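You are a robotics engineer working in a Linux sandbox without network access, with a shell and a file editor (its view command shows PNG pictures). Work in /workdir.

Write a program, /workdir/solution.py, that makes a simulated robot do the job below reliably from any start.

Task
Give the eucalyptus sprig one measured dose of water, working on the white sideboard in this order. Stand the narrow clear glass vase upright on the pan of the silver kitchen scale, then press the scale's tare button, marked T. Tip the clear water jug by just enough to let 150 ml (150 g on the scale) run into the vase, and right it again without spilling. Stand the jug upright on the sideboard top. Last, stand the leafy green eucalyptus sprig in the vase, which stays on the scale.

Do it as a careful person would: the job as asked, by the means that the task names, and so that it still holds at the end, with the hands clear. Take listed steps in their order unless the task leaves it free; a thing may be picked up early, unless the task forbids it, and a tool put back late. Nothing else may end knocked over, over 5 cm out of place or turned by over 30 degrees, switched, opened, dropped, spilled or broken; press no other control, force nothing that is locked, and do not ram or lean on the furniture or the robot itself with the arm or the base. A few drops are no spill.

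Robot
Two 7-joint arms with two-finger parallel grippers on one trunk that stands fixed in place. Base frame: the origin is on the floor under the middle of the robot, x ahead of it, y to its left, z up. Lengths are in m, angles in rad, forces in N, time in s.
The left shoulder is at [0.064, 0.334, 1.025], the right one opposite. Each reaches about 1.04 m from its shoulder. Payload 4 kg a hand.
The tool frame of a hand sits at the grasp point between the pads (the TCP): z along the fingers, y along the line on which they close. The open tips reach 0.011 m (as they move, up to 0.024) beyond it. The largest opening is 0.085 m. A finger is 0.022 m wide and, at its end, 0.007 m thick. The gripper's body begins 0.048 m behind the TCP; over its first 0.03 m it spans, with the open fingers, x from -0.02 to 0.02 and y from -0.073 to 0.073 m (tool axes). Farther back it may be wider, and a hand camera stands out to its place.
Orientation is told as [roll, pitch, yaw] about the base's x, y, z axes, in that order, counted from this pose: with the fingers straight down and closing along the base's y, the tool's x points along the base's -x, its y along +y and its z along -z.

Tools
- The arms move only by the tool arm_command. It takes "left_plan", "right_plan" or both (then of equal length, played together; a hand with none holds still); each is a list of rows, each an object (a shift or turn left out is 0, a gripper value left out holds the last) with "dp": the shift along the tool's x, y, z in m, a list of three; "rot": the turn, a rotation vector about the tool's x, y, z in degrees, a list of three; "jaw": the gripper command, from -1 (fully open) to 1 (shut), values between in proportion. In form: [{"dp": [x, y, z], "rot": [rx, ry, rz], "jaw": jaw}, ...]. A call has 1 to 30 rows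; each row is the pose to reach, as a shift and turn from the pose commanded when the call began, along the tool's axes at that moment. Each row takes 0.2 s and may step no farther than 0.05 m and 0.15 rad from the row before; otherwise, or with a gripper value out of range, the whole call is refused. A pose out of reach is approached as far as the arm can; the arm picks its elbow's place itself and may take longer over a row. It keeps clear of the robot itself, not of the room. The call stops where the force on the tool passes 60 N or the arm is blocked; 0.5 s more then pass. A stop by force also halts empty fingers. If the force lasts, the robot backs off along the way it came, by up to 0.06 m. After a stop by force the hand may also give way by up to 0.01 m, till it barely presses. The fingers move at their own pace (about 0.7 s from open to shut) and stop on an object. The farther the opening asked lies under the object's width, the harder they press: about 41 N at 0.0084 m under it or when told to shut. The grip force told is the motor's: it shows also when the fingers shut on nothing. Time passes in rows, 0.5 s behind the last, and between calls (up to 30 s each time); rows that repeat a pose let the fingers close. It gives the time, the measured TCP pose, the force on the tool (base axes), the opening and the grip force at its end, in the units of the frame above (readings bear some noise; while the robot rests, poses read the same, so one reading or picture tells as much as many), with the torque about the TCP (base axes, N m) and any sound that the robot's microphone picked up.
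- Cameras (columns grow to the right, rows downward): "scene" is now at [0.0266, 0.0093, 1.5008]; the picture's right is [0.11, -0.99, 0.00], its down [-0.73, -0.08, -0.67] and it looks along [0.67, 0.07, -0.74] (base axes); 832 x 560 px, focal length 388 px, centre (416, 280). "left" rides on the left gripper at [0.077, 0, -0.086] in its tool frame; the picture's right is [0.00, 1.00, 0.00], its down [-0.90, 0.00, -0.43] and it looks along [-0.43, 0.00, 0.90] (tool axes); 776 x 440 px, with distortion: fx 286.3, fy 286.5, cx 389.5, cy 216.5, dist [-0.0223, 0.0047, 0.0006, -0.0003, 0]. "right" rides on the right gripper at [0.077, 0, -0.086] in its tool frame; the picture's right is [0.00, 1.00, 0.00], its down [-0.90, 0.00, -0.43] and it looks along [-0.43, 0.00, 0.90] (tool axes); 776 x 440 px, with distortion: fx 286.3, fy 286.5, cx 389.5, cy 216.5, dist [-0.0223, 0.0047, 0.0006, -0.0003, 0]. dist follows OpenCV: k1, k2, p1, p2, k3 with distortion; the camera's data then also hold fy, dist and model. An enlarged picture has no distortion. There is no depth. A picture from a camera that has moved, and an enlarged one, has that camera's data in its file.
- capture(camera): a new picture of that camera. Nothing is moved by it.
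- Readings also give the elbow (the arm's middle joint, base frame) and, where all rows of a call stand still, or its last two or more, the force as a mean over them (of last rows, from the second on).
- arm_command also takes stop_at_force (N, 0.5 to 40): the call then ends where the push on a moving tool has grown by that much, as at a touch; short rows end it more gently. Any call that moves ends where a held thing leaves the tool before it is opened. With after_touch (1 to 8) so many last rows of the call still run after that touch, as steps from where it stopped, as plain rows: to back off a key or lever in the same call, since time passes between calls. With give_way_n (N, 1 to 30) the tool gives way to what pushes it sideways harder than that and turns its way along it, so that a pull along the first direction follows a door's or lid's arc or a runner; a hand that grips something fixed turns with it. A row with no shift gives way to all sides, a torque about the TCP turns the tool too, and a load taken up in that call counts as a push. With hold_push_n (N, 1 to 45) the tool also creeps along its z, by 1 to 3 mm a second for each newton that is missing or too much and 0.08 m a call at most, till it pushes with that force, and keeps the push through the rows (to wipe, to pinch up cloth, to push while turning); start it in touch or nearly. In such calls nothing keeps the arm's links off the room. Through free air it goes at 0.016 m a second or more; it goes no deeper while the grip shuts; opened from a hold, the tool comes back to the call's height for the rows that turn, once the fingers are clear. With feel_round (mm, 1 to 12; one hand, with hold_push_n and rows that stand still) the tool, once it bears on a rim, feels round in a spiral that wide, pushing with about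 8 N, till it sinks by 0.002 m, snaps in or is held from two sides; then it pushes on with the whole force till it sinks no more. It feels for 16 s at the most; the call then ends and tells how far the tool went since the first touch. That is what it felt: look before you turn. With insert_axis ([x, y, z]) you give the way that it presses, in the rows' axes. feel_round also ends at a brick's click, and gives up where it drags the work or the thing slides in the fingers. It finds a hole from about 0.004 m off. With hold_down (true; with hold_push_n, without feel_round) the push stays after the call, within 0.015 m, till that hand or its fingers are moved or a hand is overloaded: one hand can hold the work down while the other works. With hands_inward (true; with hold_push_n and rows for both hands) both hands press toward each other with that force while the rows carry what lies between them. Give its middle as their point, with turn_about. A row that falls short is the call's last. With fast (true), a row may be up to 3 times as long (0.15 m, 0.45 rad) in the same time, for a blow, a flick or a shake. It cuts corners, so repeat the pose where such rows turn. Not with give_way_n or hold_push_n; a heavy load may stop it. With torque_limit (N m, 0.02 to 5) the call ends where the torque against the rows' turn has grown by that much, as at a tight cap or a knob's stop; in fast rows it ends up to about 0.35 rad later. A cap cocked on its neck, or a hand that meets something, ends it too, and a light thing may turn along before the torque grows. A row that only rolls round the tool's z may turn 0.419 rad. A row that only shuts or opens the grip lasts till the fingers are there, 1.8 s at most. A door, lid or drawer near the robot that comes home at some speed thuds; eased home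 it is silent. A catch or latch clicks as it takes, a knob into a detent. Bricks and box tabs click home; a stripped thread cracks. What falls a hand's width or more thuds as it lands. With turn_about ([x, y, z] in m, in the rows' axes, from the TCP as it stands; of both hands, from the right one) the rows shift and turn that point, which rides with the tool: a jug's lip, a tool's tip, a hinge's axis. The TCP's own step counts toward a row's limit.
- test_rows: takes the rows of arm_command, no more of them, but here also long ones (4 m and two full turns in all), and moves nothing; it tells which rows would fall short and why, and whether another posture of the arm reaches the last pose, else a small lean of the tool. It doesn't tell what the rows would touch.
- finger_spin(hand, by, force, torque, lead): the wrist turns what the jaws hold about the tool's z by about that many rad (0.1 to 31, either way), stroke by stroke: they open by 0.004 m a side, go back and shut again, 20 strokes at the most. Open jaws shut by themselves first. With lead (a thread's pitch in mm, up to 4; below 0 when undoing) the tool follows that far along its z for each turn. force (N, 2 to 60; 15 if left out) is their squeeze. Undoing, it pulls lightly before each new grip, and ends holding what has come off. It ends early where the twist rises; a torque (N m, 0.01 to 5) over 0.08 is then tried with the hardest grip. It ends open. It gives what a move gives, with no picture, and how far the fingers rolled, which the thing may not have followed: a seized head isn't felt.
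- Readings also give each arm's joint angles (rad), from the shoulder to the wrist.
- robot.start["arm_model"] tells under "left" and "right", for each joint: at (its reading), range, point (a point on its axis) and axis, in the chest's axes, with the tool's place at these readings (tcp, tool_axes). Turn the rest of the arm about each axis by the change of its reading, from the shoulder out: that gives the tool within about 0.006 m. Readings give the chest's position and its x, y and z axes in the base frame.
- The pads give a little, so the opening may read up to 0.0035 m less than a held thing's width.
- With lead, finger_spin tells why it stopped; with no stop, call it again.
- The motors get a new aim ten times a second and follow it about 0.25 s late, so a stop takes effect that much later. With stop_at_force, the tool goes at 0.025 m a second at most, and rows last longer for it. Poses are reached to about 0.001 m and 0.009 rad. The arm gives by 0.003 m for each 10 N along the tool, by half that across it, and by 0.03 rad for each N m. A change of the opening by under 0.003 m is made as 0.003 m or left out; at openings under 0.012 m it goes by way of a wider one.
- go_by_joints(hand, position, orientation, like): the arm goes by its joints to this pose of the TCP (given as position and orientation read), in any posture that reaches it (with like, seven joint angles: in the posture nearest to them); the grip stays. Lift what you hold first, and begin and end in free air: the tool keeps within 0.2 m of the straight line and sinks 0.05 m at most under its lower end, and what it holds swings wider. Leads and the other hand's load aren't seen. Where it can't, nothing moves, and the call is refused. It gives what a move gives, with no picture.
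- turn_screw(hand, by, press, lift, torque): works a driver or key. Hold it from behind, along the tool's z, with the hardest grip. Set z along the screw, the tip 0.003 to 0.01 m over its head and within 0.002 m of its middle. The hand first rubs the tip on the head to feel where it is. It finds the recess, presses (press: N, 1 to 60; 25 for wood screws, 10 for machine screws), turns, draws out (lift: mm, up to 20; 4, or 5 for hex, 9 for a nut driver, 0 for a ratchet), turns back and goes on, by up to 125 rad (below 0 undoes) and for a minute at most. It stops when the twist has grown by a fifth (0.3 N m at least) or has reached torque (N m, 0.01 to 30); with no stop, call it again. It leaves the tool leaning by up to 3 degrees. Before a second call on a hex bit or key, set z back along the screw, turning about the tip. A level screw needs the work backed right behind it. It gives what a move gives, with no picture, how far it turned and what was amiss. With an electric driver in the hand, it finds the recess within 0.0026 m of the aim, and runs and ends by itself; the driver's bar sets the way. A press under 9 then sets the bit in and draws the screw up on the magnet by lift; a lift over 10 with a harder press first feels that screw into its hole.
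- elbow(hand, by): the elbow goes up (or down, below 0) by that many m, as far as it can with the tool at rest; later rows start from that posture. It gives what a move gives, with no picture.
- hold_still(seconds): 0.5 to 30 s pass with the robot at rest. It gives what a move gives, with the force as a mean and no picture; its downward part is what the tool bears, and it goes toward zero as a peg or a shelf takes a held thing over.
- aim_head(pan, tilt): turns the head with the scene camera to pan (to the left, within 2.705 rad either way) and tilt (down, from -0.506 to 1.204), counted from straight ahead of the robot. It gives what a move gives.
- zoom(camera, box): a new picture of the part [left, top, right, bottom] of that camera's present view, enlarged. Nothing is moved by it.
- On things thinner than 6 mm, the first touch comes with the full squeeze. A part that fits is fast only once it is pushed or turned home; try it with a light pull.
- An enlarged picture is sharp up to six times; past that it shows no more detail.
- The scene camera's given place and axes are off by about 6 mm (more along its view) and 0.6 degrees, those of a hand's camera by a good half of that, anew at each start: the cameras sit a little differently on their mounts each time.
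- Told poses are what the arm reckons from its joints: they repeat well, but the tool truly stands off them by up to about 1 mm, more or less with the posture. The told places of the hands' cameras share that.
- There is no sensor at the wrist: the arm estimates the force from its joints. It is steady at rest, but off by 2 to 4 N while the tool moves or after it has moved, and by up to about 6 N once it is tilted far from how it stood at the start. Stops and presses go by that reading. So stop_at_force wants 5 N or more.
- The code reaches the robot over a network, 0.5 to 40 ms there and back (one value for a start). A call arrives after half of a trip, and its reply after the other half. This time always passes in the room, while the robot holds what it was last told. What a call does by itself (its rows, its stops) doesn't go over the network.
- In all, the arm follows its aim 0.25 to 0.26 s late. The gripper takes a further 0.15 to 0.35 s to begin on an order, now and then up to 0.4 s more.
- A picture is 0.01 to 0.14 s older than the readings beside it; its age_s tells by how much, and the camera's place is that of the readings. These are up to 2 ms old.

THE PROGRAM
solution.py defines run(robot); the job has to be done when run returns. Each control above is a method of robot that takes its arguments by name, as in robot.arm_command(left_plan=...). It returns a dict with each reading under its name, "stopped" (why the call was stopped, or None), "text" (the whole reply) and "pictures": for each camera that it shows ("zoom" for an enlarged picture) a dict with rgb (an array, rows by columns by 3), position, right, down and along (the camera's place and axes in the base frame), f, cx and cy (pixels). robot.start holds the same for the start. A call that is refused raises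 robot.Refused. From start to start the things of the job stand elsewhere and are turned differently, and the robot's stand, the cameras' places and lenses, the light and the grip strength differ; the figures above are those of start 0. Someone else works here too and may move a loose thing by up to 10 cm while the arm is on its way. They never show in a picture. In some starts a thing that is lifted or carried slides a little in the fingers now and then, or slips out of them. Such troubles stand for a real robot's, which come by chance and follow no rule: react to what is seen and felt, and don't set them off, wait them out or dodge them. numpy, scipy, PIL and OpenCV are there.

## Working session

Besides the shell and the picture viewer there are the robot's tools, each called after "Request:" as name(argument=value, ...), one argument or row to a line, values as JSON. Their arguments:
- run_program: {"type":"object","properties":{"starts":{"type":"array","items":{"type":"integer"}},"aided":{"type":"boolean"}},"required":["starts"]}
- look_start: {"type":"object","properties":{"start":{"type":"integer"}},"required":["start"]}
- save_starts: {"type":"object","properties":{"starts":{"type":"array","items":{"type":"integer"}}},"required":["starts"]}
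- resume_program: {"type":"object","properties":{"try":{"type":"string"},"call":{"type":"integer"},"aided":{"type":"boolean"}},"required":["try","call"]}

Start 0 reads:
time: 0.0
left_position: [0.374, 0.0402, 1.2329]
left_orientation: [0.002, 0.0, -0.001]
left_force: [0.0, 0.0, 0.0]
left_ft_torque: [0.0, 0.0, 0.0]
left_gripper_width: 0.0852
left_gripper_force: 0.1
left_joint angles: [0.728, 0.333, -0.028, 0.846, 0.01, 1.963, 2.393]
left_elbow: [0.1662, 0.2429, 1.4231]
right_position: [0.2557, -0.6155, 1.1912]
right_orientation: [0.0, 0.0, 0.0]
right_force: [0.0, 0.0, 0.0]
right_ft_torque: [0.0, 0.0, 0.0]
right_gripper_width: 0.0852
right_gripper_force: 0.0
right_joint angles: [-0.586, 0.084, 0.44, 1.312, -0.037, 1.754, -2.122]
right_elbow: [0.0881, -0.356, 1.4439]
chest position: [0.0, 0.0001, 1.0247]
chest axes: [[1.0, -0.0004, 0.0], [0.0004, 1.0, 0.0], [0.0, 0.0, 1.0]]
head pan, tilt: [0.112, 0.831]
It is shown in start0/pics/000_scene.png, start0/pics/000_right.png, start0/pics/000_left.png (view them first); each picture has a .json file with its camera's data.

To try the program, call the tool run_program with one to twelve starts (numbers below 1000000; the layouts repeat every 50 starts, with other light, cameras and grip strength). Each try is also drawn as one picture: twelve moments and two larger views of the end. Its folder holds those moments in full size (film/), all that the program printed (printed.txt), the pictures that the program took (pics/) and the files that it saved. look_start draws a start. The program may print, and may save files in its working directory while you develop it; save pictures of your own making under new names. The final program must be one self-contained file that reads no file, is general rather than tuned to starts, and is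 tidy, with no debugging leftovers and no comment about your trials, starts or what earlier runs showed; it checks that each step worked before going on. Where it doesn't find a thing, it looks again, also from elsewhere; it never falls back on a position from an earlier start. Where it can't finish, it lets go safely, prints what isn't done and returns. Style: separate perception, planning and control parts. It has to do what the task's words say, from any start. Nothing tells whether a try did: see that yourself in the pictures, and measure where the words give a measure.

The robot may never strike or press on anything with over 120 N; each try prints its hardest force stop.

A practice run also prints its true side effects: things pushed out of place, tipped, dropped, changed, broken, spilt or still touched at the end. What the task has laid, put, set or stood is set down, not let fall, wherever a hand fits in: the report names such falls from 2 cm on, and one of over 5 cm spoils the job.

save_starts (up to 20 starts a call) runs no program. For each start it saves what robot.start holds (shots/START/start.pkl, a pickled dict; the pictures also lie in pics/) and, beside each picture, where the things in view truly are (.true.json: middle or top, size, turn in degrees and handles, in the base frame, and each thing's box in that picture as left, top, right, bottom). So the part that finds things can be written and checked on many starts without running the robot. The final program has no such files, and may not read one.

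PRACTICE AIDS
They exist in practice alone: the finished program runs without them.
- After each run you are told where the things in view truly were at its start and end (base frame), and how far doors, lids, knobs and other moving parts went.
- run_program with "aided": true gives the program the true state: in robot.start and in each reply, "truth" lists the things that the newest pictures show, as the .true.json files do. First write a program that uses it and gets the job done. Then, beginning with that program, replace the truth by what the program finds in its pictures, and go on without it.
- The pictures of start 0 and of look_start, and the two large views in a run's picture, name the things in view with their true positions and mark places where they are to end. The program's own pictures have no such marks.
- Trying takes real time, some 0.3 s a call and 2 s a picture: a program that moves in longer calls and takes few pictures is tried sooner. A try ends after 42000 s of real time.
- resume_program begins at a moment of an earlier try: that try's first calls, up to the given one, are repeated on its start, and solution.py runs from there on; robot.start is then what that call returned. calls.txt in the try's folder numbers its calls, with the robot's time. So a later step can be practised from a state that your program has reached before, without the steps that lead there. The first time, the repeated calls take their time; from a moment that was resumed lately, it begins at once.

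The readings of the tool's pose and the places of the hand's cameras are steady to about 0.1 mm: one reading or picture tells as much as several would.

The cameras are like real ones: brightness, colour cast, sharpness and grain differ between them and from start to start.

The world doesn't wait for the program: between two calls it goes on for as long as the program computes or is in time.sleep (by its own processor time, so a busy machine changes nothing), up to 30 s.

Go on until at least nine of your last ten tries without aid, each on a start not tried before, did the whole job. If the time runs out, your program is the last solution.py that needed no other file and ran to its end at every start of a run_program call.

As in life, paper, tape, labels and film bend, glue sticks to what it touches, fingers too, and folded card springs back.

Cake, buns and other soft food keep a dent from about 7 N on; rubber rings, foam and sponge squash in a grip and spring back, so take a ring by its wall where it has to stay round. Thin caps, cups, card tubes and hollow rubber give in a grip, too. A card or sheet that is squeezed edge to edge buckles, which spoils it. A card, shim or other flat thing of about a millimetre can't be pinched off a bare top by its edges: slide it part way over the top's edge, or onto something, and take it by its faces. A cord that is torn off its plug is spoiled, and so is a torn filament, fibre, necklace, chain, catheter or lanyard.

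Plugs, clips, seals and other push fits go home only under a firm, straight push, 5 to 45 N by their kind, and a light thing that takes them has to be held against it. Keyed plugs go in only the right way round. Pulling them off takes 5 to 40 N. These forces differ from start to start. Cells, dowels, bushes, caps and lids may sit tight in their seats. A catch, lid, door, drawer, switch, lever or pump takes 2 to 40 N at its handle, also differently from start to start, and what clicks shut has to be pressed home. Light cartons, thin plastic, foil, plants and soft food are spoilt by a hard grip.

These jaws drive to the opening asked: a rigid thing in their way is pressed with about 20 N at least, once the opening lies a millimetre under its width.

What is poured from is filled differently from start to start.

```bash
cd /workdir; ls -laR . | head -50; cat start0/pics/*.json; nproc; free -g; python3 -V
```

```text
.:
total 16
drwxr-xr-x  4 agent agent 4096 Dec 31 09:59 .
drwxr-xr-x 22 root  root  4096 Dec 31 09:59 ..
drwxr-xr-x  2 agent agent 4096 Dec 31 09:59 pics
drwxr-xr-x  3 agent agent 4096 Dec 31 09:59 start0

./pics:
total 8
drwxr-xr-x 2 agent agent 4096 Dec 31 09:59 .
drwxr-xr-x 4 agent agent 4096 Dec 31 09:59 ..

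./start0:
total 12
drwxr-xr-x 3 agent agent 4096 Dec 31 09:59 .
drwxr-xr-x 4 agent agent 4096 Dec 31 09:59 ..
drwxr-xr-x 2 agent agent 4096 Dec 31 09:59 pics

./start0/pics:
total 1524
drwxr-xr-x 2 agent agent   4096 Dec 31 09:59 .
drwxr-xr-x 3 agent agent   4096 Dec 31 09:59 ..
-rw-r--r-- 1 agent agent    271 Jan  1  1970 000_left.json
-rw-r--r-- 1 agent agent 493964 Jan  1  1970 000_left.png
-rw-r--r-- 1 agent agent    275 Jan  1  1970 000_right.json
-rw-r--r-- 1 agent agent 481899 Jan  1  1970 000_right.png
-rw-r--r-- 1 agent agent    198 Jan  1  1970 000_scene.json
-rw-r--r-- 1 agent agent 557691 Jan  1  1970 000_scene.png
{"position": [0.2968, 0.0398, 1.319], "right": [0.0001, 1.0, 0.002], "down": [0.9025, -0.0009, 0.4306], "along": [0.4306, 0.0017, -0.9025], "f": 286.3, "cx": 389.5, "cy": 216.5, "fy": 286.5, "dist": [-0.0223, 0.0047, 0.0006, -0.0003, 0], "model": "radial", "age_s": 0.04}{"position": [0.1783, -0.6165, 1.2771], "right": [-0.0003, 1.0, 0.0002], "down": [0.9024, 0.0002, 0.4309], "along": [0.4309, 0.0002, -0.9024], "f": 286.3, "cx": 389.5, "cy": 216.5, "fy": 286.5, "dist": [-0.0223, 0.0047, 0.0006, -0.0003, 0], "model": "radial", "age_s": 0.016}{"position": [0.0266, 0.0093, 1.5008], "right": [0.1108, -0.9938, 0.0], "down": [-0.7341, -0.0818, -0.6741], "along": [0.6699, 0.0747, -0.7386], "f": 387.6, "cx": 416.0, "cy": 280.0, "age_s": 0.024}2
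               total        used        free      shared  buff/cache   available
Mem:               3           0           3           0           0           3
Swap:              0           0           0
Python 3.13.15
```

View /workdir/start0/pics/000_scene.png

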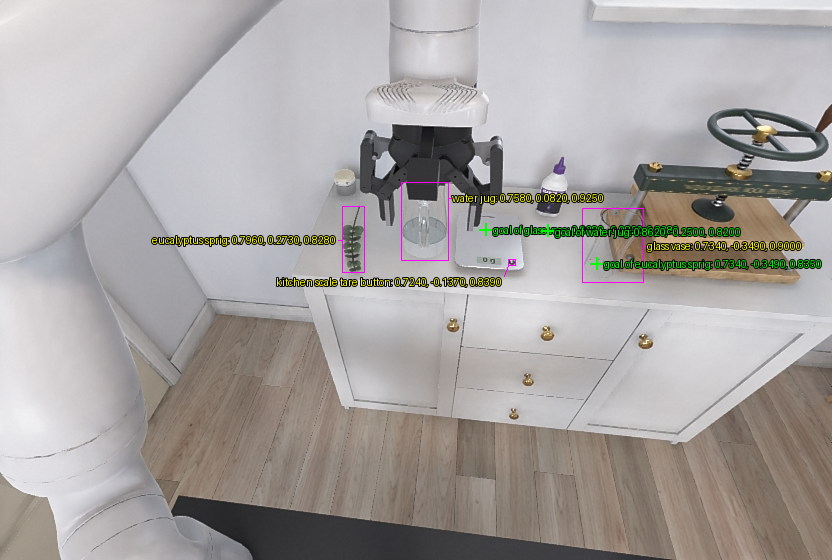

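View /workdir/start0/pics/000_right.png

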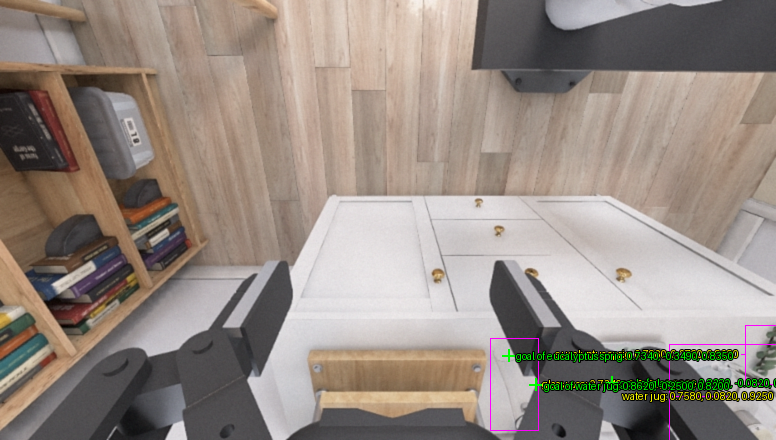

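View /workdir/start0/pics/000_left.png

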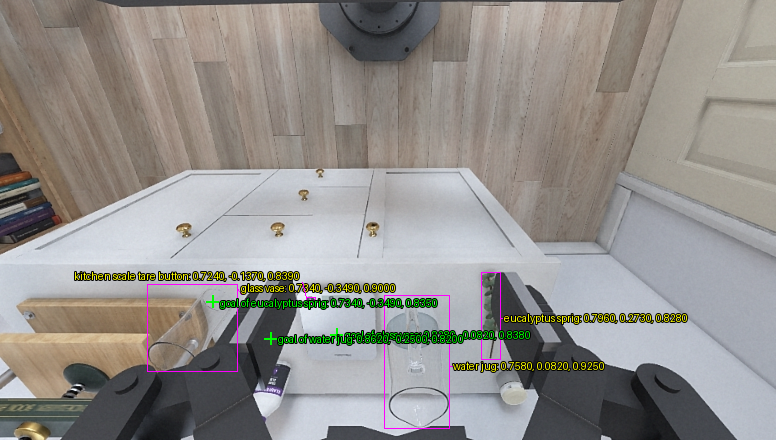

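Request:
save_starts(
  starts=[0,1,2,3,4,5,6,7,8,9,10,11,12,13,14,15,16,17,18,19],
)

```text
shots/0: start.pkl, pics/000_scene.true.json, pics/000_right.true.json, pics/000_left.true.json
shots/1: start.pkl, pics/000_scene.true.json, pics/000_right.true.json, pics/000_left.true.json
shots/2: start.pkl, pics/000_scene.true.json, pics/000_right.true.json, pics/000_left.true.json
shots/3: start.pkl, pics/000_scene.true.json, pics/000_right.true.json, pics/000_left.true.json
shots/4: start.pkl, pics/000_scene.true.json, pics/000_right.true.json, pics/000_left.true.json
shots/5: start.pkl, pics/000_scene.true.json, pics/000_right.true.json, pics/000_left.true.json
shots/6: start.pkl, pics/000_scene.true.json, pics/000_right.true.json, pics/000_left.true.json
shots/7: start.pkl, pics/000_scene.true.json, pics/000_right.true.json, pics/000_left.true.json
shots/8: start.pkl, pics/000_scene.true.json, pics/000_right.true.json, pics/000_left.true.json
shots/9: start.pkl, pics/000_scene.true.json, pics/000_right.true.json, pics/000_left.true.json
shots/10: start.pkl, pics/000_scene.true.json, pics/000_right.true.json, pics/000_left.true.json
shots/11: start.pkl, pics/000_scene.true.json, pics/000_right.true.json, pics/000_left.true.json
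shots/12: start.pkl, pics/000_scene.true.json, pics/000_right.true.json, pics/000_left.true.json
shots/13: start.pkl, pics/000_scene.true.json, pics/000_right.true.json, pics/000_left.true.json
shots/14: start.pkl, pics/000_scene.true.json, pics/000_right.true.json, pics/000_left.true.json
shots/15: start.pkl, pics/000_scene.true.json, pics/000_right.true.json, pics/000_left.true.json
shots/16: start.pkl, pics/000_scene.true.json, pics/000_right.true.json, pics/000_left.true.json
shots/17: start.pkl, pics/000_scene.true.json, pics/000_right.true.json, pics/000_left.true.json
shots/18: start.pkl, pics/000_scene.true.json, pics/000_right.true.json, pics/000_left.true.json
shots/19: start.pkl, pics/000_scene.true.json, pics/000_right.true.json, pics/000_left.true.json
```

```bash
cd /workdir; ls shots/0 shots/0/pics; cat shots/0/pics/000_scene.true.json; echo; python3 -c "
import pickle
d=pickle.load(open('shots/0/start.pkl','rb'))
for k,v in d.items():
    if k=='pictures':
        for c,p in v.items(): print(c,{a:(b if a!='rgb' else b.shape) for a,b in p.items()})
    else: print(k,repr(v))
"; pip list 2>/dev/null
```

```text
shots/0:
pics
start.pkl

shots/0/pics:
000_left.json
000_left.png
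000_left.true.json
000_right.json
000_right.png
000_right.true.json
000_scene.json
000_scene.png
000_scene.true.json
{"time_s": 0.0, "things": [{"name": "glass vase", "centre": [0.734, -0.349, 0.9], "size": [0.085, 0.085, 0.16], "yaw": 129.0, "tilt": 0, "foot_top_z": [0.82, 0.98], "box": [582, 208, 643, 282]}, {"name": "kitchen scale pan", "top": [0.828, -0.082, 0.838], "size": [0.146, 0.14], "yaw": -90.0}, {"name": "kitchen scale tare button", "centre": [0.724, -0.137, 0.839], "handles": [[0.724, -0.137, 0.841]], "moves": "slides", "axis": [0.0, 0.0, -1.0], "now": -0.0, "shut_open": [0.0, 0.002], "box": [508, 259, 515, 265]}, {"name": "water jug", "centre": [0.758, 0.082, 0.925], "size": [0.175, 0.119, 0.21], "yaw": -175.0, "tilt": 0, "foot_top_z": [0.82, 1.03], "handles": [[0.678, 0.075, 0.954]], "box": [401, 182, 448, 260]}, {"name": "sideboard top", "top": [0.862, -0.25, 0.82], "size": [1.24, 0.428], "yaw": -90.0}, {"name": "eucalyptus sprig", "centre": [0.796, 0.273, 0.828], "size": [0.273, 0.083, 0.016], "yaw": -179.0, "tilt": 0, "foot_top_z": [0.819, 0.836], "box": [342, 206, 364, 272]}]}
stopped None
text 'time: 0.0\nleft_position: [0.374, 0.0402, 1.2329]\nleft_orientation: [0.002, 0.0, -0.001]\nleft_force: [0.0, 0.0, 0.0]\nleft_ft_torque: [0.0, 0.0, 0.0]\nleft_gripper_width: 0.0852\nleft_gripper_force: 0.1\nleft_joint angles: [0.728, 0.333, -0.028, 0.846, 0.01, 1.963, 2.393]\nleft_elbow: [0.1662, 0.2429, 1.4231]\nright_position: [0.2557, -0.6155, 1.1912]\nright_orientation: [0.0, 0.0, 0.0]\nright_force: [0.0, 0.0, 0.0]\nright_ft_torque: [0.0, 0.0, 0.0]\nright_gripper_width: 0.0852\nright_gripper_force: 0.0\nright_joint angles: [-0.586, 0.084, 0.44, 1.312, -0.037, 1.754, -2.122]\nright_elbow: [0.0881, -0.356, 1.4439]\nchest position: [0.0, 0.0001, 1.0247]\nchest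 axes: [[1.0, -0.0004, 0.0], [0.0004, 1.0, 0.0], [0.0, 0.0, 1.0]]\nhead pan, tilt: [0.112, 0.831]'
time 0.0
left_position [0.374, 0.0402, 1.2329]
left_orientation [0.002, 0.0, -0.001]
left_force [0.0, 0.0, 0.0]
left_ft_torque [0.0, 0.0, 0.0]
left_gripper_width 0.0852
left_gripper_force 0.1
left_joint angles [0.728, 0.333, -0.028, 0.846, 0.01, 1.963, 2.393]
left_elbow [0.1662, 0.2429, 1.4231]
right_position [0.2557, -0.6155, 1.1912]
right_orientation [0.0, 0.0, 0.0]
right_force [0.0, 0.0, 0.0]
right_ft_torque [0.0, 0.0, 0.0]
right_gripper_width 0.0852
right_gripper_force 0.0
right_joint angles [-0.586, 0.084, 0.44, 1.312, -0.037, 1.754, -2.122]
right_elbow [0.0881, -0.356, 1.4439]
chest position [0.0, 0.0001, 1.0247]
chest axes [[1.0, -0.0004, 0.0], [0.0004, 1.0, 0.0], [0.0, 0.0, 1.0]]
head pan, tilt [0.112, 0.831]
scene {'position': array([0.0266, 0.0093, 1.5008]), 'right': array([ 0.1108, -0.9938,  0.    ]), 'down': array([-0.7341, -0.0818, -0.6741]), 'along': array([ 0.6699,  0.0747, -0.7386]), 'f': 387.6, 'cx': 416.0, 'cy': 280.0, 'age_s': 0.024, 'rgb': (560, 832, 3)}
right {'position': array([ 0.1783, -0.6165,  1.2771]), 'right': array([-3.e-04,  1.e+00,  2.e-04]), 'down': array([9.024e-01, 2.000e-04, 4.309e-01]), 'along': array([ 4.309e-01,  2.000e-04, -9.024e-01]), 'f': 286.3, 'cx': 389.5, 'cy': 216.5, 'fy': 286.5, 'dist': array([-0.0223,  0.0047,  0.0006, -0.0003,  0.    ]), 'model': 'radial', 'age_s': 0.016, 'rgb': (440, 776, 3)}
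left {'position': array([0.2968, 0.0398, 1.319 ]), 'right': array([1.e-04, 1.e+00, 2.e-03]), 'down': array([ 9.025e-01, -9.000e-04,  4.306e-01]), 'along': array([ 0.4306,  0.0017, -0.9025]), 'f': 286.3, 'cx': 389.5, 'cy': 216.5, 'fy': 286.5, 'dist': array([-0.0223,  0.0047,  0.0006, -0.0003,  0.    ]), 'model': 'radial', 'age_s': 0.04, 'rgb': (440, 776, 3)}
arm_model {'left': {'at': [0.72728, 0.33266, -0.02827, 0.84718, 0.01117, 1.96384, 2.3925], 'range': [[-3.05433, 3.05433], [-2.19911, 2.19911], [-3.05433, 3.05433], [0.03491, 2.53073], [-3.05433, 3.05433], [-2.04204, 2.04204], [-3.05433, 3.05433]], 'point': [[0.06, 0.33, -0.1284], [0.0636, 0.334, 0.0], [0.1191, 0.2931, 0.1988], [0.1661, 0.2428, 0.3977], [0.3027, 0.1067, 0.4772], [0.3742, 0.0398, 0.5176], [0.374, 0.0401, 0.3502]], 'axis': [[0.0, 0.0, -1.0], [0.6648, 0.747, 0.0], [0.244, -0.2171, 0.9452], [0.6845, 0.7289, -0.0092], [0.6764, -0.6303, 0.3811], [0.6815, 0.7319, 0.001], [-0.0008, 0.0022, -1.0]], 'slides': [False, False, False, False, False, False, False], 'tcp': [0.3739, 0.0404, 0.2081], 'tool_axes': [[-1.0, 0.0007, 0.0008], [0.0007, 1.0, 0.0022], [-0.0008, 0.0022, -1.0]]}, 'right': {'at': [-0.58608, 0.08325, 0.44035, 1.31319, -0.03595, 1.75371, -2.12302], 'range': [[-3.05433, 3.05433], [-2.19911, 2.19911], [-3.05433, 3.05433], [0.03491, 2.53073], [-3.05433, 3.05433], [-2.04204, 2.04204], [-3.05433, 3.05433]], 'point': [[0.06, -0.33, -0.1284], [0.057, -0.3345, 0.0], [0.0681, -0.3495, 0.2097], [0.0881, -0.3558, 0.4191], [0.2011, -0.527, 0.4566], [0.2559, -0.6157, 0.4758], [0.2559, -0.6155, 0.3083]], 'axis': [[0.0, 0.0, 1.0], [0.5531, 0.8331, 0.0], [-0.0693, 0.046, -0.9965], [0.8543, 0.5186, -0.0354], [-0.5159, 0.8373, -0.1812], [0.8514, 0.5245, -0.0002], [0.0006, -0.0006, 1.0]], 'slides': [False, False, False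, False, False, False, False], 'tcp': [0.2558, -0.6154, 0.1663], 'tool_axes': [[-1.0, 0.0, 0.0006], [0.0, 1.0, 0.0006], [-0.0006, 0.0006, -1.0]]}}
```

Request:
save_starts(
  starts=[20,21,22,23,24,25,26,27,28,29],
)

```text
shots/20: start.pkl, pics/000_scene.true.json, pics/000_right.true.json, pics/000_left.true.json
shots/21: start.pkl, pics/000_scene.true.json, pics/000_right.true.json, pics/000_left.true.json
shots/22: start.pkl, pics/000_scene.true.json, pics/000_right.true.json, pics/000_left.true.json
shots/23: start.pkl, pics/000_scene.true.json, pics/000_right.true.json, pics/000_left.true.json
shots/24: start.pkl, pics/000_scene.true.json, pics/000_right.true.json, pics/000_left.true.json
shots/25: start.pkl, pics/000_scene.true.json, pics/000_right.true.json, pics/000_left.true.json
shots/26: start.pkl, pics/000_scene.true.json, pics/000_right.true.json, pics/000_left.true.json
shots/27: start.pkl, pics/000_scene.true.json, pics/000_right.true.json, pics/000_left.true.json
shots/28: start.pkl, pics/000_scene.true.json, pics/000_right.true.json, pics/000_left.true.json
shots/29: start.pkl, pics/000_scene.true.json, pics/000_right.true.json, pics/000_left.true.json
```

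```bash
cd /workdir; cat > /tmp/ls.py <<'E'
import json,pickle,glob,os
for s in sorted(int(x) for x in os.listdir('shots')):
    T={}
    for c in ('scene','left','right'):
        for t in json.load(open(f'shots/{s}/pics/000_{c}.true.json'))['things']: T[t['name']]=t
    d=pickle.load(open(f'shots/{s}/start.pkl','rb'))
    print('---',s,d['left_position'],d['right_position'],d['chest position'],d['head pan, tilt'],d['pictures']['scene']['f'],d['pictures']['left']['f'])
    for n,t in T.items():
        print('   ',n,t.get('centre',t.get('top')),t.get('size'),t.get('yaw'),t.get('handles',''))
E
python3 /tmp/ls.py; python3 -c "
import cv2,scipy,numpy;print(cv2.__version__,scipy.__version__,numpy.__version__)
try:
  import torch
except Exception as e: print(e)
try:
  import sklearn
except Exception as e: print(e)
"; which gcc g++ cc
```

```text
--- 0 [0.374, 0.0402, 1.2329] [0.2557, -0.6155, 1.1912] [0.0, 0.0001, 1.0247] [0.112, 0.831] 387.6 286.3
    glass vase [0.734, -0.349, 0.9] [0.085, 0.085, 0.16] 129.0 
    kitchen scale pan [0.828, -0.082, 0.838] [0.146, 0.14] -90.0 
    kitchen scale tare button [0.724, -0.137, 0.839] None None [[0.724, -0.137, 0.841]]
    water jug [0.758, 0.082, 0.925] [0.175, 0.119, 0.21] -175.0 [[0.678, 0.075, 0.954]]
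    sideboard top [0.862, -0.25, 0.82] [1.24, 0.428] -90.0 
    eucalyptus sprig [0.796, 0.273, 0.828] [0.273, 0.083, 0.016] -179.0 
--- 1 [0.3536, 0.1289, 1.1908] [0.2962, -0.5887, 1.1917] [0.0, 0.0, 1.0249] [-0.112, 0.532] 318.2 286.3
    glass vase [0.735, -0.222, 0.9] [0.085, 0.085, 0.16] -7.0 
    kitchen scale pan [0.778, -0.022, 0.838] [0.146, 0.14] -90.0 
    kitchen scale tare button [0.674, -0.077, 0.839] None None [[0.674, -0.077, 0.841]]
    water jug [0.84, 0.18, 0.925] [0.175, 0.119, 0.21] -80.0 [[0.854, 0.101, 0.954]]
    sideboard top [0.812, -0.2, 0.82] [1.24, 0.428] -90.0 
    eucalyptus sprig [0.695, 0.319, 0.828] [0.273, 0.083, 0.016] 85.0 
--- 2 [0.3554, 0.1229, 1.1904] [0.281, -0.602, 1.1913] [0.0001, 0.0, 1.0249] [0.065, 0.75] 319.1 286.3
    glass vase [0.655, -0.258, 0.9] [0.085, 0.085, 0.16] -59.0 
    kitchen scale pan [0.688, -0.08, 0.838] [0.146, 0.14] -90.0 
    kitchen scale tare button [0.584, -0.135, 0.839] None None [[0.584, -0.135, 0.841]]
    water jug [0.687, 0.193, 0.925] [0.175, 0.119, 0.21] 177.0 [[0.607, 0.197, 0.954]]
    sideboard top [0.762, -0.2, 0.82] [1.24, 0.428] -90.0 
    eucalyptus sprig [0.657, 0.346, 0.828] [0.273, 0.083, 0.016] -172.0 
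--- 3 [0.3708, 0.0656, 1.1909] [0.3235, -0.1918, 1.1909] [-0.0001, -0.0001, 1.025] [0.045, 0.702] 358.5 286.3
    glass vase [0.771, -0.284, 0.9] [0.085, 0.085, 0.16] -54.0 
    kitchen scale pan [0.828, -0.085, 0.838] [0.146, 0.14] -90.0 
    kitchen scale tare button [0.724, -0.14, 0.839] None None [[0.724, -0.14, 0.841]]
    water jug [0.891, 0.129, 0.925] [0.175, 0.119, 0.21] -176.0 [[0.811, 0.123, 0.954]]
    sideboard top [0.862, -0.25, 0.82] [1.24, 0.428] -90.0 
    eucalyptus sprig [0.804, 0.279, 0.828] [0.273, 0.083, 0.016] 169.0 
--- 4 [0.3391, 0.1611, 1.1915] [0.3252, -0.1882, 1.1912] [-0.0, -0.0, 1.0246] [0.087, 0.641] 412.3 286.3
    glass vase [0.682, -0.24, 0.9] [0.085, 0.085, 0.16] 168.0 
    kitchen scale pan [0.778, 0.031, 0.838] [0.146, 0.14] -90.0 
    kitchen scale tare button [0.674, -0.024, 0.839] None None [[0.674, -0.024, 0.841]]
    water jug [0.805, 0.259, 0.925] [0.175, 0.119, 0.21] -142.0 [[0.742, 0.21, 0.954]]
    sideboard top [0.812, -0.15, 0.82] [1.24, 0.428] -90.0 
    eucalyptus sprig [0.727, 0.453, 0.828] [0.273, 0.083, 0.016] -178.0 
--- 5 [0.3525, 0.1305, 1.2202] [0.3336, -0.1742, 1.2325] [0.0, -0.0, 1.0249] [-0.063, 0.658] 314.3 286.3
    glass vase [0.678, -0.189, 0.9] [0.085, 0.085, 0.16] -27.0 
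    kitchen scale pan [0.728, -0.02, 0.838] [0.146, 0.14] -90.0 
    kitchen scale tare button [0.624, -0.075, 0.839] None None [[0.624, -0.075, 0.841]]
    water jug [0.714, 0.209, 0.925] [0.175, 0.119, 0.21] -9.0 [[0.793, 0.197, 0.954]]
    eucalyptus sprig [0.673, 0.396, 0.828] [0.273, 0.083, 0.016] 167.0 
--- 6 [0.3453, 0.1494, 1.2186] [0.3295, -0.1808, 1.1907] [-0.0001, -0.0001, 1.0248] [0.225, 0.831] 329.9 286.3
    glass vase [0.725, -0.195, 0.9] [0.085, 0.085, 0.16] 154.0 
    kitchen scale pan [0.878, -0.03, 0.838] [0.146, 0.14] -90.0 
    kitchen scale tare button [0.774, -0.085, 0.839] None None [[0.774, -0.085, 0.841]]
    water jug [0.917, 0.163, 0.925] [0.175, 0.119, 0.21] 86.0 [[0.922, 0.243, 0.954]]
    sideboard top [0.862, -0.15, 0.82] [1.24, 0.428] -90.0 
    eucalyptus sprig [0.799, 0.436, 0.828] [0.273, 0.083, 0.016] -6.0 
--- 7 [0.3586, 0.1129, 1.1915] [0.3895, -0.2447, 1.1913] [0.0001, 0.0001, 1.0249] [-0.094, 0.773] 316.3 286.3
    glass vase [0.685, -0.309, 0.9] [0.085, 0.085, 0.16] 125.0 
    kitchen scale pan [0.772, -0.08, 0.838] [0.146, 0.14] -90.0 
    kitchen scale tare button [0.668, -0.135, 0.839] None None [[0.668, -0.135, 0.841]]
    water jug [0.83, 0.156, 0.925] [0.175, 0.119, 0.21] -123.0 [[0.786, 0.088, 0.954]]
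    sideboard top [0.862, -0.2, 0.82] [1.24, 0.428] -90.0 
    eucalyptus sprig [0.739, 0.356, 0.828] [0.273, 0.083, 0.016] 176.0 
--- 8 [0.35, 0.1384, 1.1912] [0.2928, -0.5914, 1.1911] [0.0001, -0.0001, 1.0247] [0.079, 0.658] 343.9 286.3
    glass vase [0.629, -0.24, 0.9] [0.085, 0.085, 0.16] 84.0 
    kitchen scale pan [0.73, -0.03, 0.838] [0.146, 0.14] -90.0 
    kitchen scale tare button [0.626, -0.085, 0.839] None None [[0.626, -0.085, 0.841]]
    water jug [0.798, 0.16, 0.925] [0.175, 0.119, 0.21] -158.0 [[0.723, 0.129, 0.954]]
    sideboard top [0.812, -0.15, 0.82] [1.24, 0.428] -90.0 
    eucalyptus sprig [0.731, 0.405, 0.828] [0.273, 0.083, 0.016] 135.0 
--- 9 [0.3571, 0.1182, 1.2267] [0.3406, -0.1592, 1.191] [0.0001, 0.0001, 1.0249] [0.309, 0.915] 315.6 286.3
    glass vase [0.579, -0.213, 0.9] [0.085, 0.085, 0.16] 93.0 
    kitchen scale pan [0.728, -0.048, 0.838] [0.146, 0.14] -90.0 
    kitchen scale tare button [0.624, -0.103, 0.839] None None [[0.624, -0.103, 0.841]]
    water jug [0.798, 0.146, 0.925] [0.175, 0.119, 0.21] 13.0 [[0.876, 0.163, 0.954]]
    sideboard top [0.762, -0.2, 0.82] [1.24, 0.428] -90.0 
    eucalyptus sprig [0.602, 0.347, 0.828] [0.273, 0.083, 0.016] -99.0 
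--- 10 [0.3736, 0.0419, 1.2407] [0.2542, -0.6178, 1.2346] [0.0, -0.0002, 1.025] [0.068, 0.59] 396.2 286.3
    glass vase [0.661, -0.336, 0.9] [0.085, 0.085, 0.16] 144.0 
    kitchen scale pan [0.778, -0.17, 0.838] [0.146, 0.14] -90.0 
    kitchen scale tare button [0.674, -0.225, 0.839] None None [[0.674, -0.225, 0.841]]
    water jug [0.773, 0.037, 0.925] [0.175, 0.119, 0.21] -55.0 [[0.82, -0.028, 0.954]]
    sideboard top [0.812, -0.25, 0.82] [1.24, 0.428] -90.0 
    eucalyptus sprig [0.696, 0.303, 0.828] [0.273, 0.083, 0.016] 135.0 
--- 11 [0.457, 0.0512, 1.1911] [0.2924, -0.2359, 1.242] [0.0001, -0.0, 1.0249] [-0.162, 0.642] 394.6 286.3
    glass vase [0.75, -0.335, 0.9] [0.085, 0.085, 0.16] 173.0 
    kitchen scale pan [0.792, -0.13, 0.838] [0.146, 0.14] -90.0 
    kitchen scale tare button [0.688, -0.185, 0.839] None None [[0.688, -0.185, 0.841]]
    water jug [0.884, 0.113, 0.925] [0.175, 0.119, 0.21] 126.0 [[0.836, 0.178, 0.954]]
    sideboard top [0.862, -0.25, 0.82] [1.24, 0.428] -90.0 
    eucalyptus sprig [0.757, 0.324, 0.828] [0.273, 0.083, 0.016] 171.0 
--- 12 [0.3653, 0.0897, 1.1909] [0.291, -0.593, 1.2325] [-0.0001, 0.0, 1.0248] [0.166, 0.833] 379.1 286.3
    glass vase [0.745, -0.277, 0.9] [0.085, 0.085, 0.16] -174.0 
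    kitchen scale pan [0.778, -0.005, 0.838] [0.146, 0.14] -90.0 
    kitchen scale tare button [0.674, -0.06, 0.839] None None [[0.674, -0.06, 0.841]]
    water jug [0.811, 0.198, 0.925] [0.175, 0.119, 0.21] 53.0 [[0.859, 0.262, 0.954]]
    sideboard top [0.812, -0.2, 0.82] [1.24, 0.428] -90.0 
    eucalyptus sprig [0.764, 0.392, 0.828] [0.273, 0.083, 0.016] 180.0 
--- 13 [0.3487, 0.141, 1.1912] [0.3505, -0.138, 1.1916] [0.0, 0.0001, 1.0249] [0.297, 0.862] 376.9 286.3
    glass vase [0.59, -0.18, 0.9] [0.085, 0.085, 0.16] -89.0 
    kitchen scale pan [0.728, 0.003, 0.838] [0.146, 0.14] -90.0 
    kitchen scale tare button [0.624, -0.052, 0.839] None None [[0.624, -0.052, 0.841]]
    water jug [0.811, 0.222, 0.925] [0.175, 0.119, 0.21] -71.0 [[0.837, 0.146, 0.954]]
    sideboard top [0.762, -0.15, 0.82] [1.24, 0.428] -90.0 
    eucalyptus sprig [0.719, 0.407, 0.828] [0.273, 0.083, 0.016] -169.0 
--- 14 [0.3553, 0.1227, 1.2268] [0.307, -0.5777, 1.1909] [0.0, 0.0001, 1.0249] [0.234, 0.852] 324.9 286.3
    glass vase [0.646, -0.205, 0.9] [0.085, 0.085, 0.16] -59.0 
    kitchen scale pan [0.728, 0.017, 0.838] [0.146, 0.14] -90.0 
    kitchen scale tare button [0.624, -0.038, 0.839] None None [[0.624, -0.038, 0.841]]
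    water jug [0.783, 0.241, 0.925] [0.175, 0.119, 0.21] -81.0 [[0.795, 0.161, 0.954]]
    sideboard top [0.762, -0.15, 0.82] [1.24, 0.428] -90.0 
    eucalyptus sprig [0.622, 0.395, 0.828] [0.273, 0.083, 0.016] 79.0 
--- 15 [0.3538, 0.1283, 1.191] [0.3174, -0.2031, 1.2401] [0.0, -0.0002, 1.0248] [0.246, 0.885] 311.9 286.3
    glass vase [0.704, -0.276, 0.9] [0.085, 0.085, 0.16] 55.0 
    kitchen scale pan [0.81, -0.08, 0.838] [0.146, 0.14] -90.0 
    kitchen scale tare button [0.706, -0.135, 0.839] None None [[0.706, -0.135, 0.841]]
    water jug [0.786, 0.213, 0.925] [0.175, 0.119, 0.21] 129.0 [[0.736, 0.276, 0.954]]
    sideboard top [0.812, -0.2, 0.82] [1.24, 0.428] -90.0 
    eucalyptus sprig [0.767, 0.393, 0.828] [0.273, 0.083, 0.016] -7.0 
--- 16 [0.3595, 0.1106, 1.1907] [0.2779, -0.604, 1.1911] [0.0, -0.0, 1.0248] [-0.12, 0.848] 376.4 286.3
    glass vase [0.678, -0.29, 0.9] [0.085, 0.085, 0.16] 146.0 
    kitchen scale pan [0.823, -0.08, 0.838] [0.146, 0.14] -90.0 
    kitchen scale tare button [0.719, -0.135, 0.839] None None [[0.719, -0.135, 0.841]]
    water jug [0.73, 0.127, 0.925] [0.175, 0.119, 0.21] -101.0 [[0.715, 0.048, 0.954]]
    sideboard top [0.812, -0.2, 0.82] [1.24, 0.428] -90.0 
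    eucalyptus sprig [0.802, 0.371, 0.828] [0.273, 0.083, 0.016] 149.0 
--- 17 [0.3608, 0.1076, 1.1913] [0.2978, -0.587, 1.22] [0.0, 0.0, 1.0248] [-0.077, 0.721] 326.2 286.3
    glass vase [0.777, -0.213, 0.9] [0.085, 0.085, 0.16] 99.0 
    kitchen scale pan [0.828, -0.022, 0.838] [0.146, 0.14] -90.0 
    kitchen scale tare button [0.724, -0.077, 0.839] None None [[0.724, -0.077, 0.841]]
    water jug [0.912, 0.167, 0.925] [0.175, 0.119, 0.21] 165.0 [[0.834, 0.187, 0.954]]
    eucalyptus sprig [0.766, 0.341, 0.828] [0.273, 0.083, 0.016] 12.0 
--- 18 [0.3539, 0.1284, 1.1911] [0.2898, -0.5942, 1.1909] [0.0001, -0.0001, 1.0249] [0.134, 0.588] 329.2 286.3
    glass vase [0.629, -0.264, 0.9] [0.085, 0.085, 0.16] 106.0 
    kitchen scale pan [0.778, -0.062, 0.838] [0.146, 0.14] -90.0 
    kitchen scale tare button [0.674, -0.117, 0.839] None None [[0.674, -0.117, 0.841]]
    water jug [0.733, 0.25, 0.925] [0.175, 0.119, 0.21] 149.0 [[0.665, 0.291, 0.954]]
    sideboard top [0.812, -0.15, 0.82] [1.24, 0.428] -90.0 
    eucalyptus sprig [0.755, 0.427, 0.828] [0.273, 0.083, 0.016] 176.0 
--- 19 [0.3684, 0.0759, 1.1906] [0.2673, -0.6121, 1.2124] [0.0, 0.0, 1.0249] [-0.157, 0.703] 348.8 286.3
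    glass vase [0.766, -0.313, 0.9] [0.085, 0.085, 0.16] 50.0 
    kitchen scale pan [0.822, -0.13, 0.838] [0.146, 0.14] -90.0 
    water jug [0.82, 0.09, 0.925] [0.175, 0.119, 0.21] 180.0 [[0.74, 0.09, 0.954]]
    sideboard top [0.812, -0.25, 0.82] [1.24, 0.428] -90.0 
    eucalyptus sprig [0.73, 0.3, 0.828] [0.273, 0.083, 0.016] 94.0 
--- 20 [0.348, 0.1428, 1.2164] [0.3507, -0.1366, 1.2254] [0.0, -0.0, 1.0247] [0.04, 0.757] 355.4 286.3
    glass vase [0.694, -0.23, 0.9] [0.085, 0.085, 0.16] -107.0 
    kitchen scale pan [0.828, 0.01, 0.838] [0.146, 0.14] -90.0 
    kitchen scale tare button [0.724, -0.045, 0.839] None None [[0.724, -0.045, 0.841]]
    water jug [0.776, 0.235, 0.925] [0.175, 0.119, 0.21] -149.0 [[0.707, 0.194, 0.954]]
    sideboard top [0.862, -0.15, 0.82] [1.24, 0.428] -90.0 
    eucalyptus sprig [0.826, 0.398, 0.828] [0.273, 0.083, 0.016] -177.0 
--- 21 [0.3539, 0.1277, 1.191] [0.3002, -0.5851, 1.1911] [0.0001, 0.0, 1.0248] [0.206, 0.733] 417.1 286.3
    glass vase [0.69, -0.246, 0.9] [0.085, 0.085, 0.16] 26.0 
    kitchen scale pan [0.728, 0.028, 0.838] [0.146, 0.14] -90.0 
    kitchen scale tare button [0.624, -0.027, 0.839] None None [[0.624, -0.027, 0.841]]
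    water jug [0.768, 0.238, 0.925] [0.175, 0.119, 0.21] 68.0 [[0.798, 0.313, 0.954]]
    sideboard top [0.762, -0.15, 0.82] [1.24, 0.428] -90.0 
    eucalyptus sprig [0.674, 0.42, 0.828] [0.273, 0.083, 0.016] -174.0 
--- 22 [0.3637, 0.096, 1.1904] [0.3847, -0.2515, 1.1909] [-0.0002, -0.0002, 1.0247] [0.157, 0.738] 380.4 286.3
    glass vase [0.639, -0.224, 0.9] [0.085, 0.085, 0.16] 84.0 
    kitchen scale pan [0.738, -0.03, 0.838] [0.146, 0.14] -90.0 
    kitchen scale tare button [0.634, -0.085, 0.839] None None [[0.634, -0.085, 0.841]]
    water jug [0.877, 0.188, 0.925] [0.175, 0.119, 0.21] 46.0 [[0.932, 0.247, 0.954]]
    sideboard top [0.812, -0.15, 0.82] [1.24, 0.428] -90.0 
    eucalyptus sprig [0.67, 0.277, 0.828] [0.273, 0.083, 0.016] 81.0 
--- 23 [0.363, 0.0961, 1.1908] [0.2733, -0.6072, 1.2158] [-0.0, -0.0, 1.0248] [-0.143, 0.648] 416.9 286.3
    glass vase [0.738, -0.298, 0.9] [0.085, 0.085, 0.16] 147.0 
    kitchen scale pan [0.828, -0.079, 0.838] [0.146, 0.14] -90.0 
    kitchen scale tare button [0.724, -0.134, 0.839] None None [[0.724, -0.134, 0.841]]
    water jug [0.796, 0.118, 0.925] [0.175, 0.119, 0.21] 36.0 [[0.861, 0.166, 0.954]]
    sideboard top [0.862, -0.25, 0.82] [1.24, 0.428] -90.0 
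    eucalyptus sprig [0.747, 0.299, 0.828] [0.273, 0.083, 0.016] 172.0 
--- 24 [0.3613, 0.1039, 1.2267] [0.2875, -0.5963, 1.1911] [0.0001, 0.0, 1.0247] [0.15, 0.569] 340.9 286.3
    glass vase [0.648, -0.279, 0.9] [0.085, 0.085, 0.16] -9.0 
    kitchen scale pan [0.778, -0.018, 0.838] [0.146, 0.14] -90.0 
    kitchen scale tare button [0.674, -0.073, 0.839] None None [[0.674, -0.073, 0.841]]
    water jug [0.84, 0.196, 0.925] [0.175, 0.119, 0.21] 145.0 [[0.775, 0.243, 0.954]]
    sideboard top [0.812, -0.2, 0.82] [1.24, 0.428] -90.0 
    eucalyptus sprig [0.763, 0.38, 0.828] [0.273, 0.083, 0.016] -180.0 
--- 25 [0.3625, 0.1034, 1.2305] [0.325, -0.1894, 1.1909] [0.0001, 0.0, 1.0246] [0.164, 0.881] 319.3 286.3
    glass vase [0.728, -0.258, 0.9] [0.085, 0.085, 0.16] 92.0 
    kitchen scale pan [0.807, -0.03, 0.838] [0.146, 0.14] -90.0 
    kitchen scale tare button [0.703, -0.085, 0.839] None None [[0.703, -0.085, 0.841]]
    water jug [0.884, 0.2, 0.925] [0.175, 0.119, 0.21] -34.0 [[0.95, 0.155, 0.954]]
    sideboard top [0.812, -0.15, 0.82] [1.24, 0.428] -90.0 
    eucalyptus sprig [0.743, 0.386, 0.828] [0.273, 0.083, 0.016] 176.0 
--- 26 [0.3695, 0.0715, 1.1914] [0.3317, -0.178, 1.2187] [0.0001, 0.0, 1.0249] [-0.185, 0.887] 338.1 286.3
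    glass vase [0.596, -0.296, 0.9] [0.085, 0.085, 0.16] -129.0 
    kitchen scale pan [0.728, -0.071, 0.838] [0.146, 0.14] -90.0 
    kitchen scale tare button [0.624, -0.126, 0.839] None None [[0.624, -0.126, 0.841]]
    water jug [0.797, 0.148, 0.925] [0.175, 0.119, 0.21] 148.0 [[0.728, 0.19, 0.954]]
    sideboard top [0.762, -0.25, 0.82] [1.24, 0.428] -90.0 
    eucalyptus sprig [0.682, 0.359, 0.828] [0.273, 0.083, 0.016] 3.0 
--- 27 [0.3618, 0.1036, 1.1914] [0.3835, -0.2545, 1.1909] [-0.0, 0.0, 1.0249] [0.021, 0.813] 416.3 286.3
    glass vase [0.666, -0.312, 0.9] [0.085, 0.085, 0.16] -90.0 
    kitchen scale pan [0.778, -0.014, 0.838] [0.146, 0.14] -90.0 
    kitchen scale tare button [0.674, -0.069, 0.839] None None [[0.674, -0.069, 0.841]]
    water jug [0.877, 0.184, 0.925] [0.175, 0.119, 0.21] -22.0 [[0.952, 0.154, 0.954]]
    sideboard top [0.812, -0.2, 0.82] [1.24, 0.428] -90.0 
    eucalyptus sprig [0.763, 0.384, 0.828] [0.273, 0.083, 0.016] -180.0 
--- 28 [0.3609, 0.1066, 1.1907] [0.3858, -0.2507, 1.191] [0.0001, 0.0001, 1.0246] [-0.129, 0.773] 332.8 286.3
    glass vase [0.738, -0.304, 0.9] [0.085, 0.085, 0.16] 29.0 
    kitchen scale pan [0.796, -0.13, 0.838] [0.146, 0.14] -90.0 
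    kitchen scale tare button [0.692, -0.185, 0.839] None None [[0.692, -0.185, 0.841]]
    water jug [0.861, 0.072, 0.925] [0.175, 0.119, 0.21] -137.0 [[0.803, 0.017, 0.954]]
    sideboard top [0.862, -0.25, 0.82] [1.24, 0.428] -90.0 
    eucalyptus sprig [0.773, 0.235, 0.828] [0.273, 0.083, 0.016] -178.0 
--- 29 [0.36, 0.1092, 1.2153] [0.3475, -0.1442, 1.2218] [-0.0001, 0.0, 1.0248] [0.101, 0.67] 355.2 286.3
    glass vase [0.652, -0.189, 0.9] [0.085, 0.085, 0.16] 172.0 
    kitchen scale pan [0.719, -0.03, 0.838] [0.146, 0.14] -90.0 
    kitchen scale tare button [0.615, -0.085, 0.839] None None [[0.615, -0.085, 0.841]]
    water jug [0.813, 0.162, 0.925] [0.175, 0.119, 0.21] 157.0 [[0.739, 0.194, 0.954]]
    sideboard top [0.812, -0.15, 0.82] [1.24, 0.428] -90.0 
    eucalyptus sprig [0.849, 0.309, 0.828] [0.273, 0.083, 0.016] -180.0 
4.12.0 1.16.1 2.3.5
No module named 'torch'
No module named 'sklearn'which: no gcc in (/usr/local/sbin:/usr/local/bin:/usr/sbin:/usr/bin:/sbin:/bin)
which: no g++ in (/usr/local/sbin:/usr/local/bin:/usr/sbin:/usr/bin:/sbin:/bin)
which: no cc in (/usr/local/sbin:/usr/local/bin:/usr/sbin:/usr/bin:/sbin:/bin)
```

```bash
cd /workdir; mkdir -p dev/v; cat > dev/mont.py <<'E'
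import sys,cv2,numpy as np
def mont(ims,cols,out,scale=1.0,labels=None):
    ims=[cv2.imread(i) if isinstance(i,str) else i for i in ims]
    ims=[cv2.resize(i,None,fx=scale,fy=scale,interpolation=cv2.INTER_AREA if scale<1 else cv2.INTER_CUBIC) for i in ims]
    ims=[cv2.cvtColor(i,cv2.COLOR_GRAY2BGR) if i.ndim==2 else i for i in ims]
    h=max(i.shape[0] for i in ims);w=max(i.shape[1] for i in ims)
    rows=(len(ims)+cols-1)//cols
    M=np.zeros((rows*h,cols*w,3),np.uint8)
    for k,i in enumerate(ims):
        r,c=divmod(k,cols);M[r*h:r*h+i.shape[0],c*w:c*w+i.shape[1]]=i
        if labels: cv2.putText(M,str(labels[k]),(c*w+3,r*h+16),0,0.55,(0,0,255),2)
    cv2.imwrite(out,M)
if __name__=='__main__':
    mont(sys.argv[4:],int(sys.argv[2]),sys.argv[1],float(sys.argv[3]))
E
python3 dev/mont.py dev/v/a.png 2 1 shots/{1,5,9,22,25,27}/pics/000_scene.png
```

```text
(no output)
```

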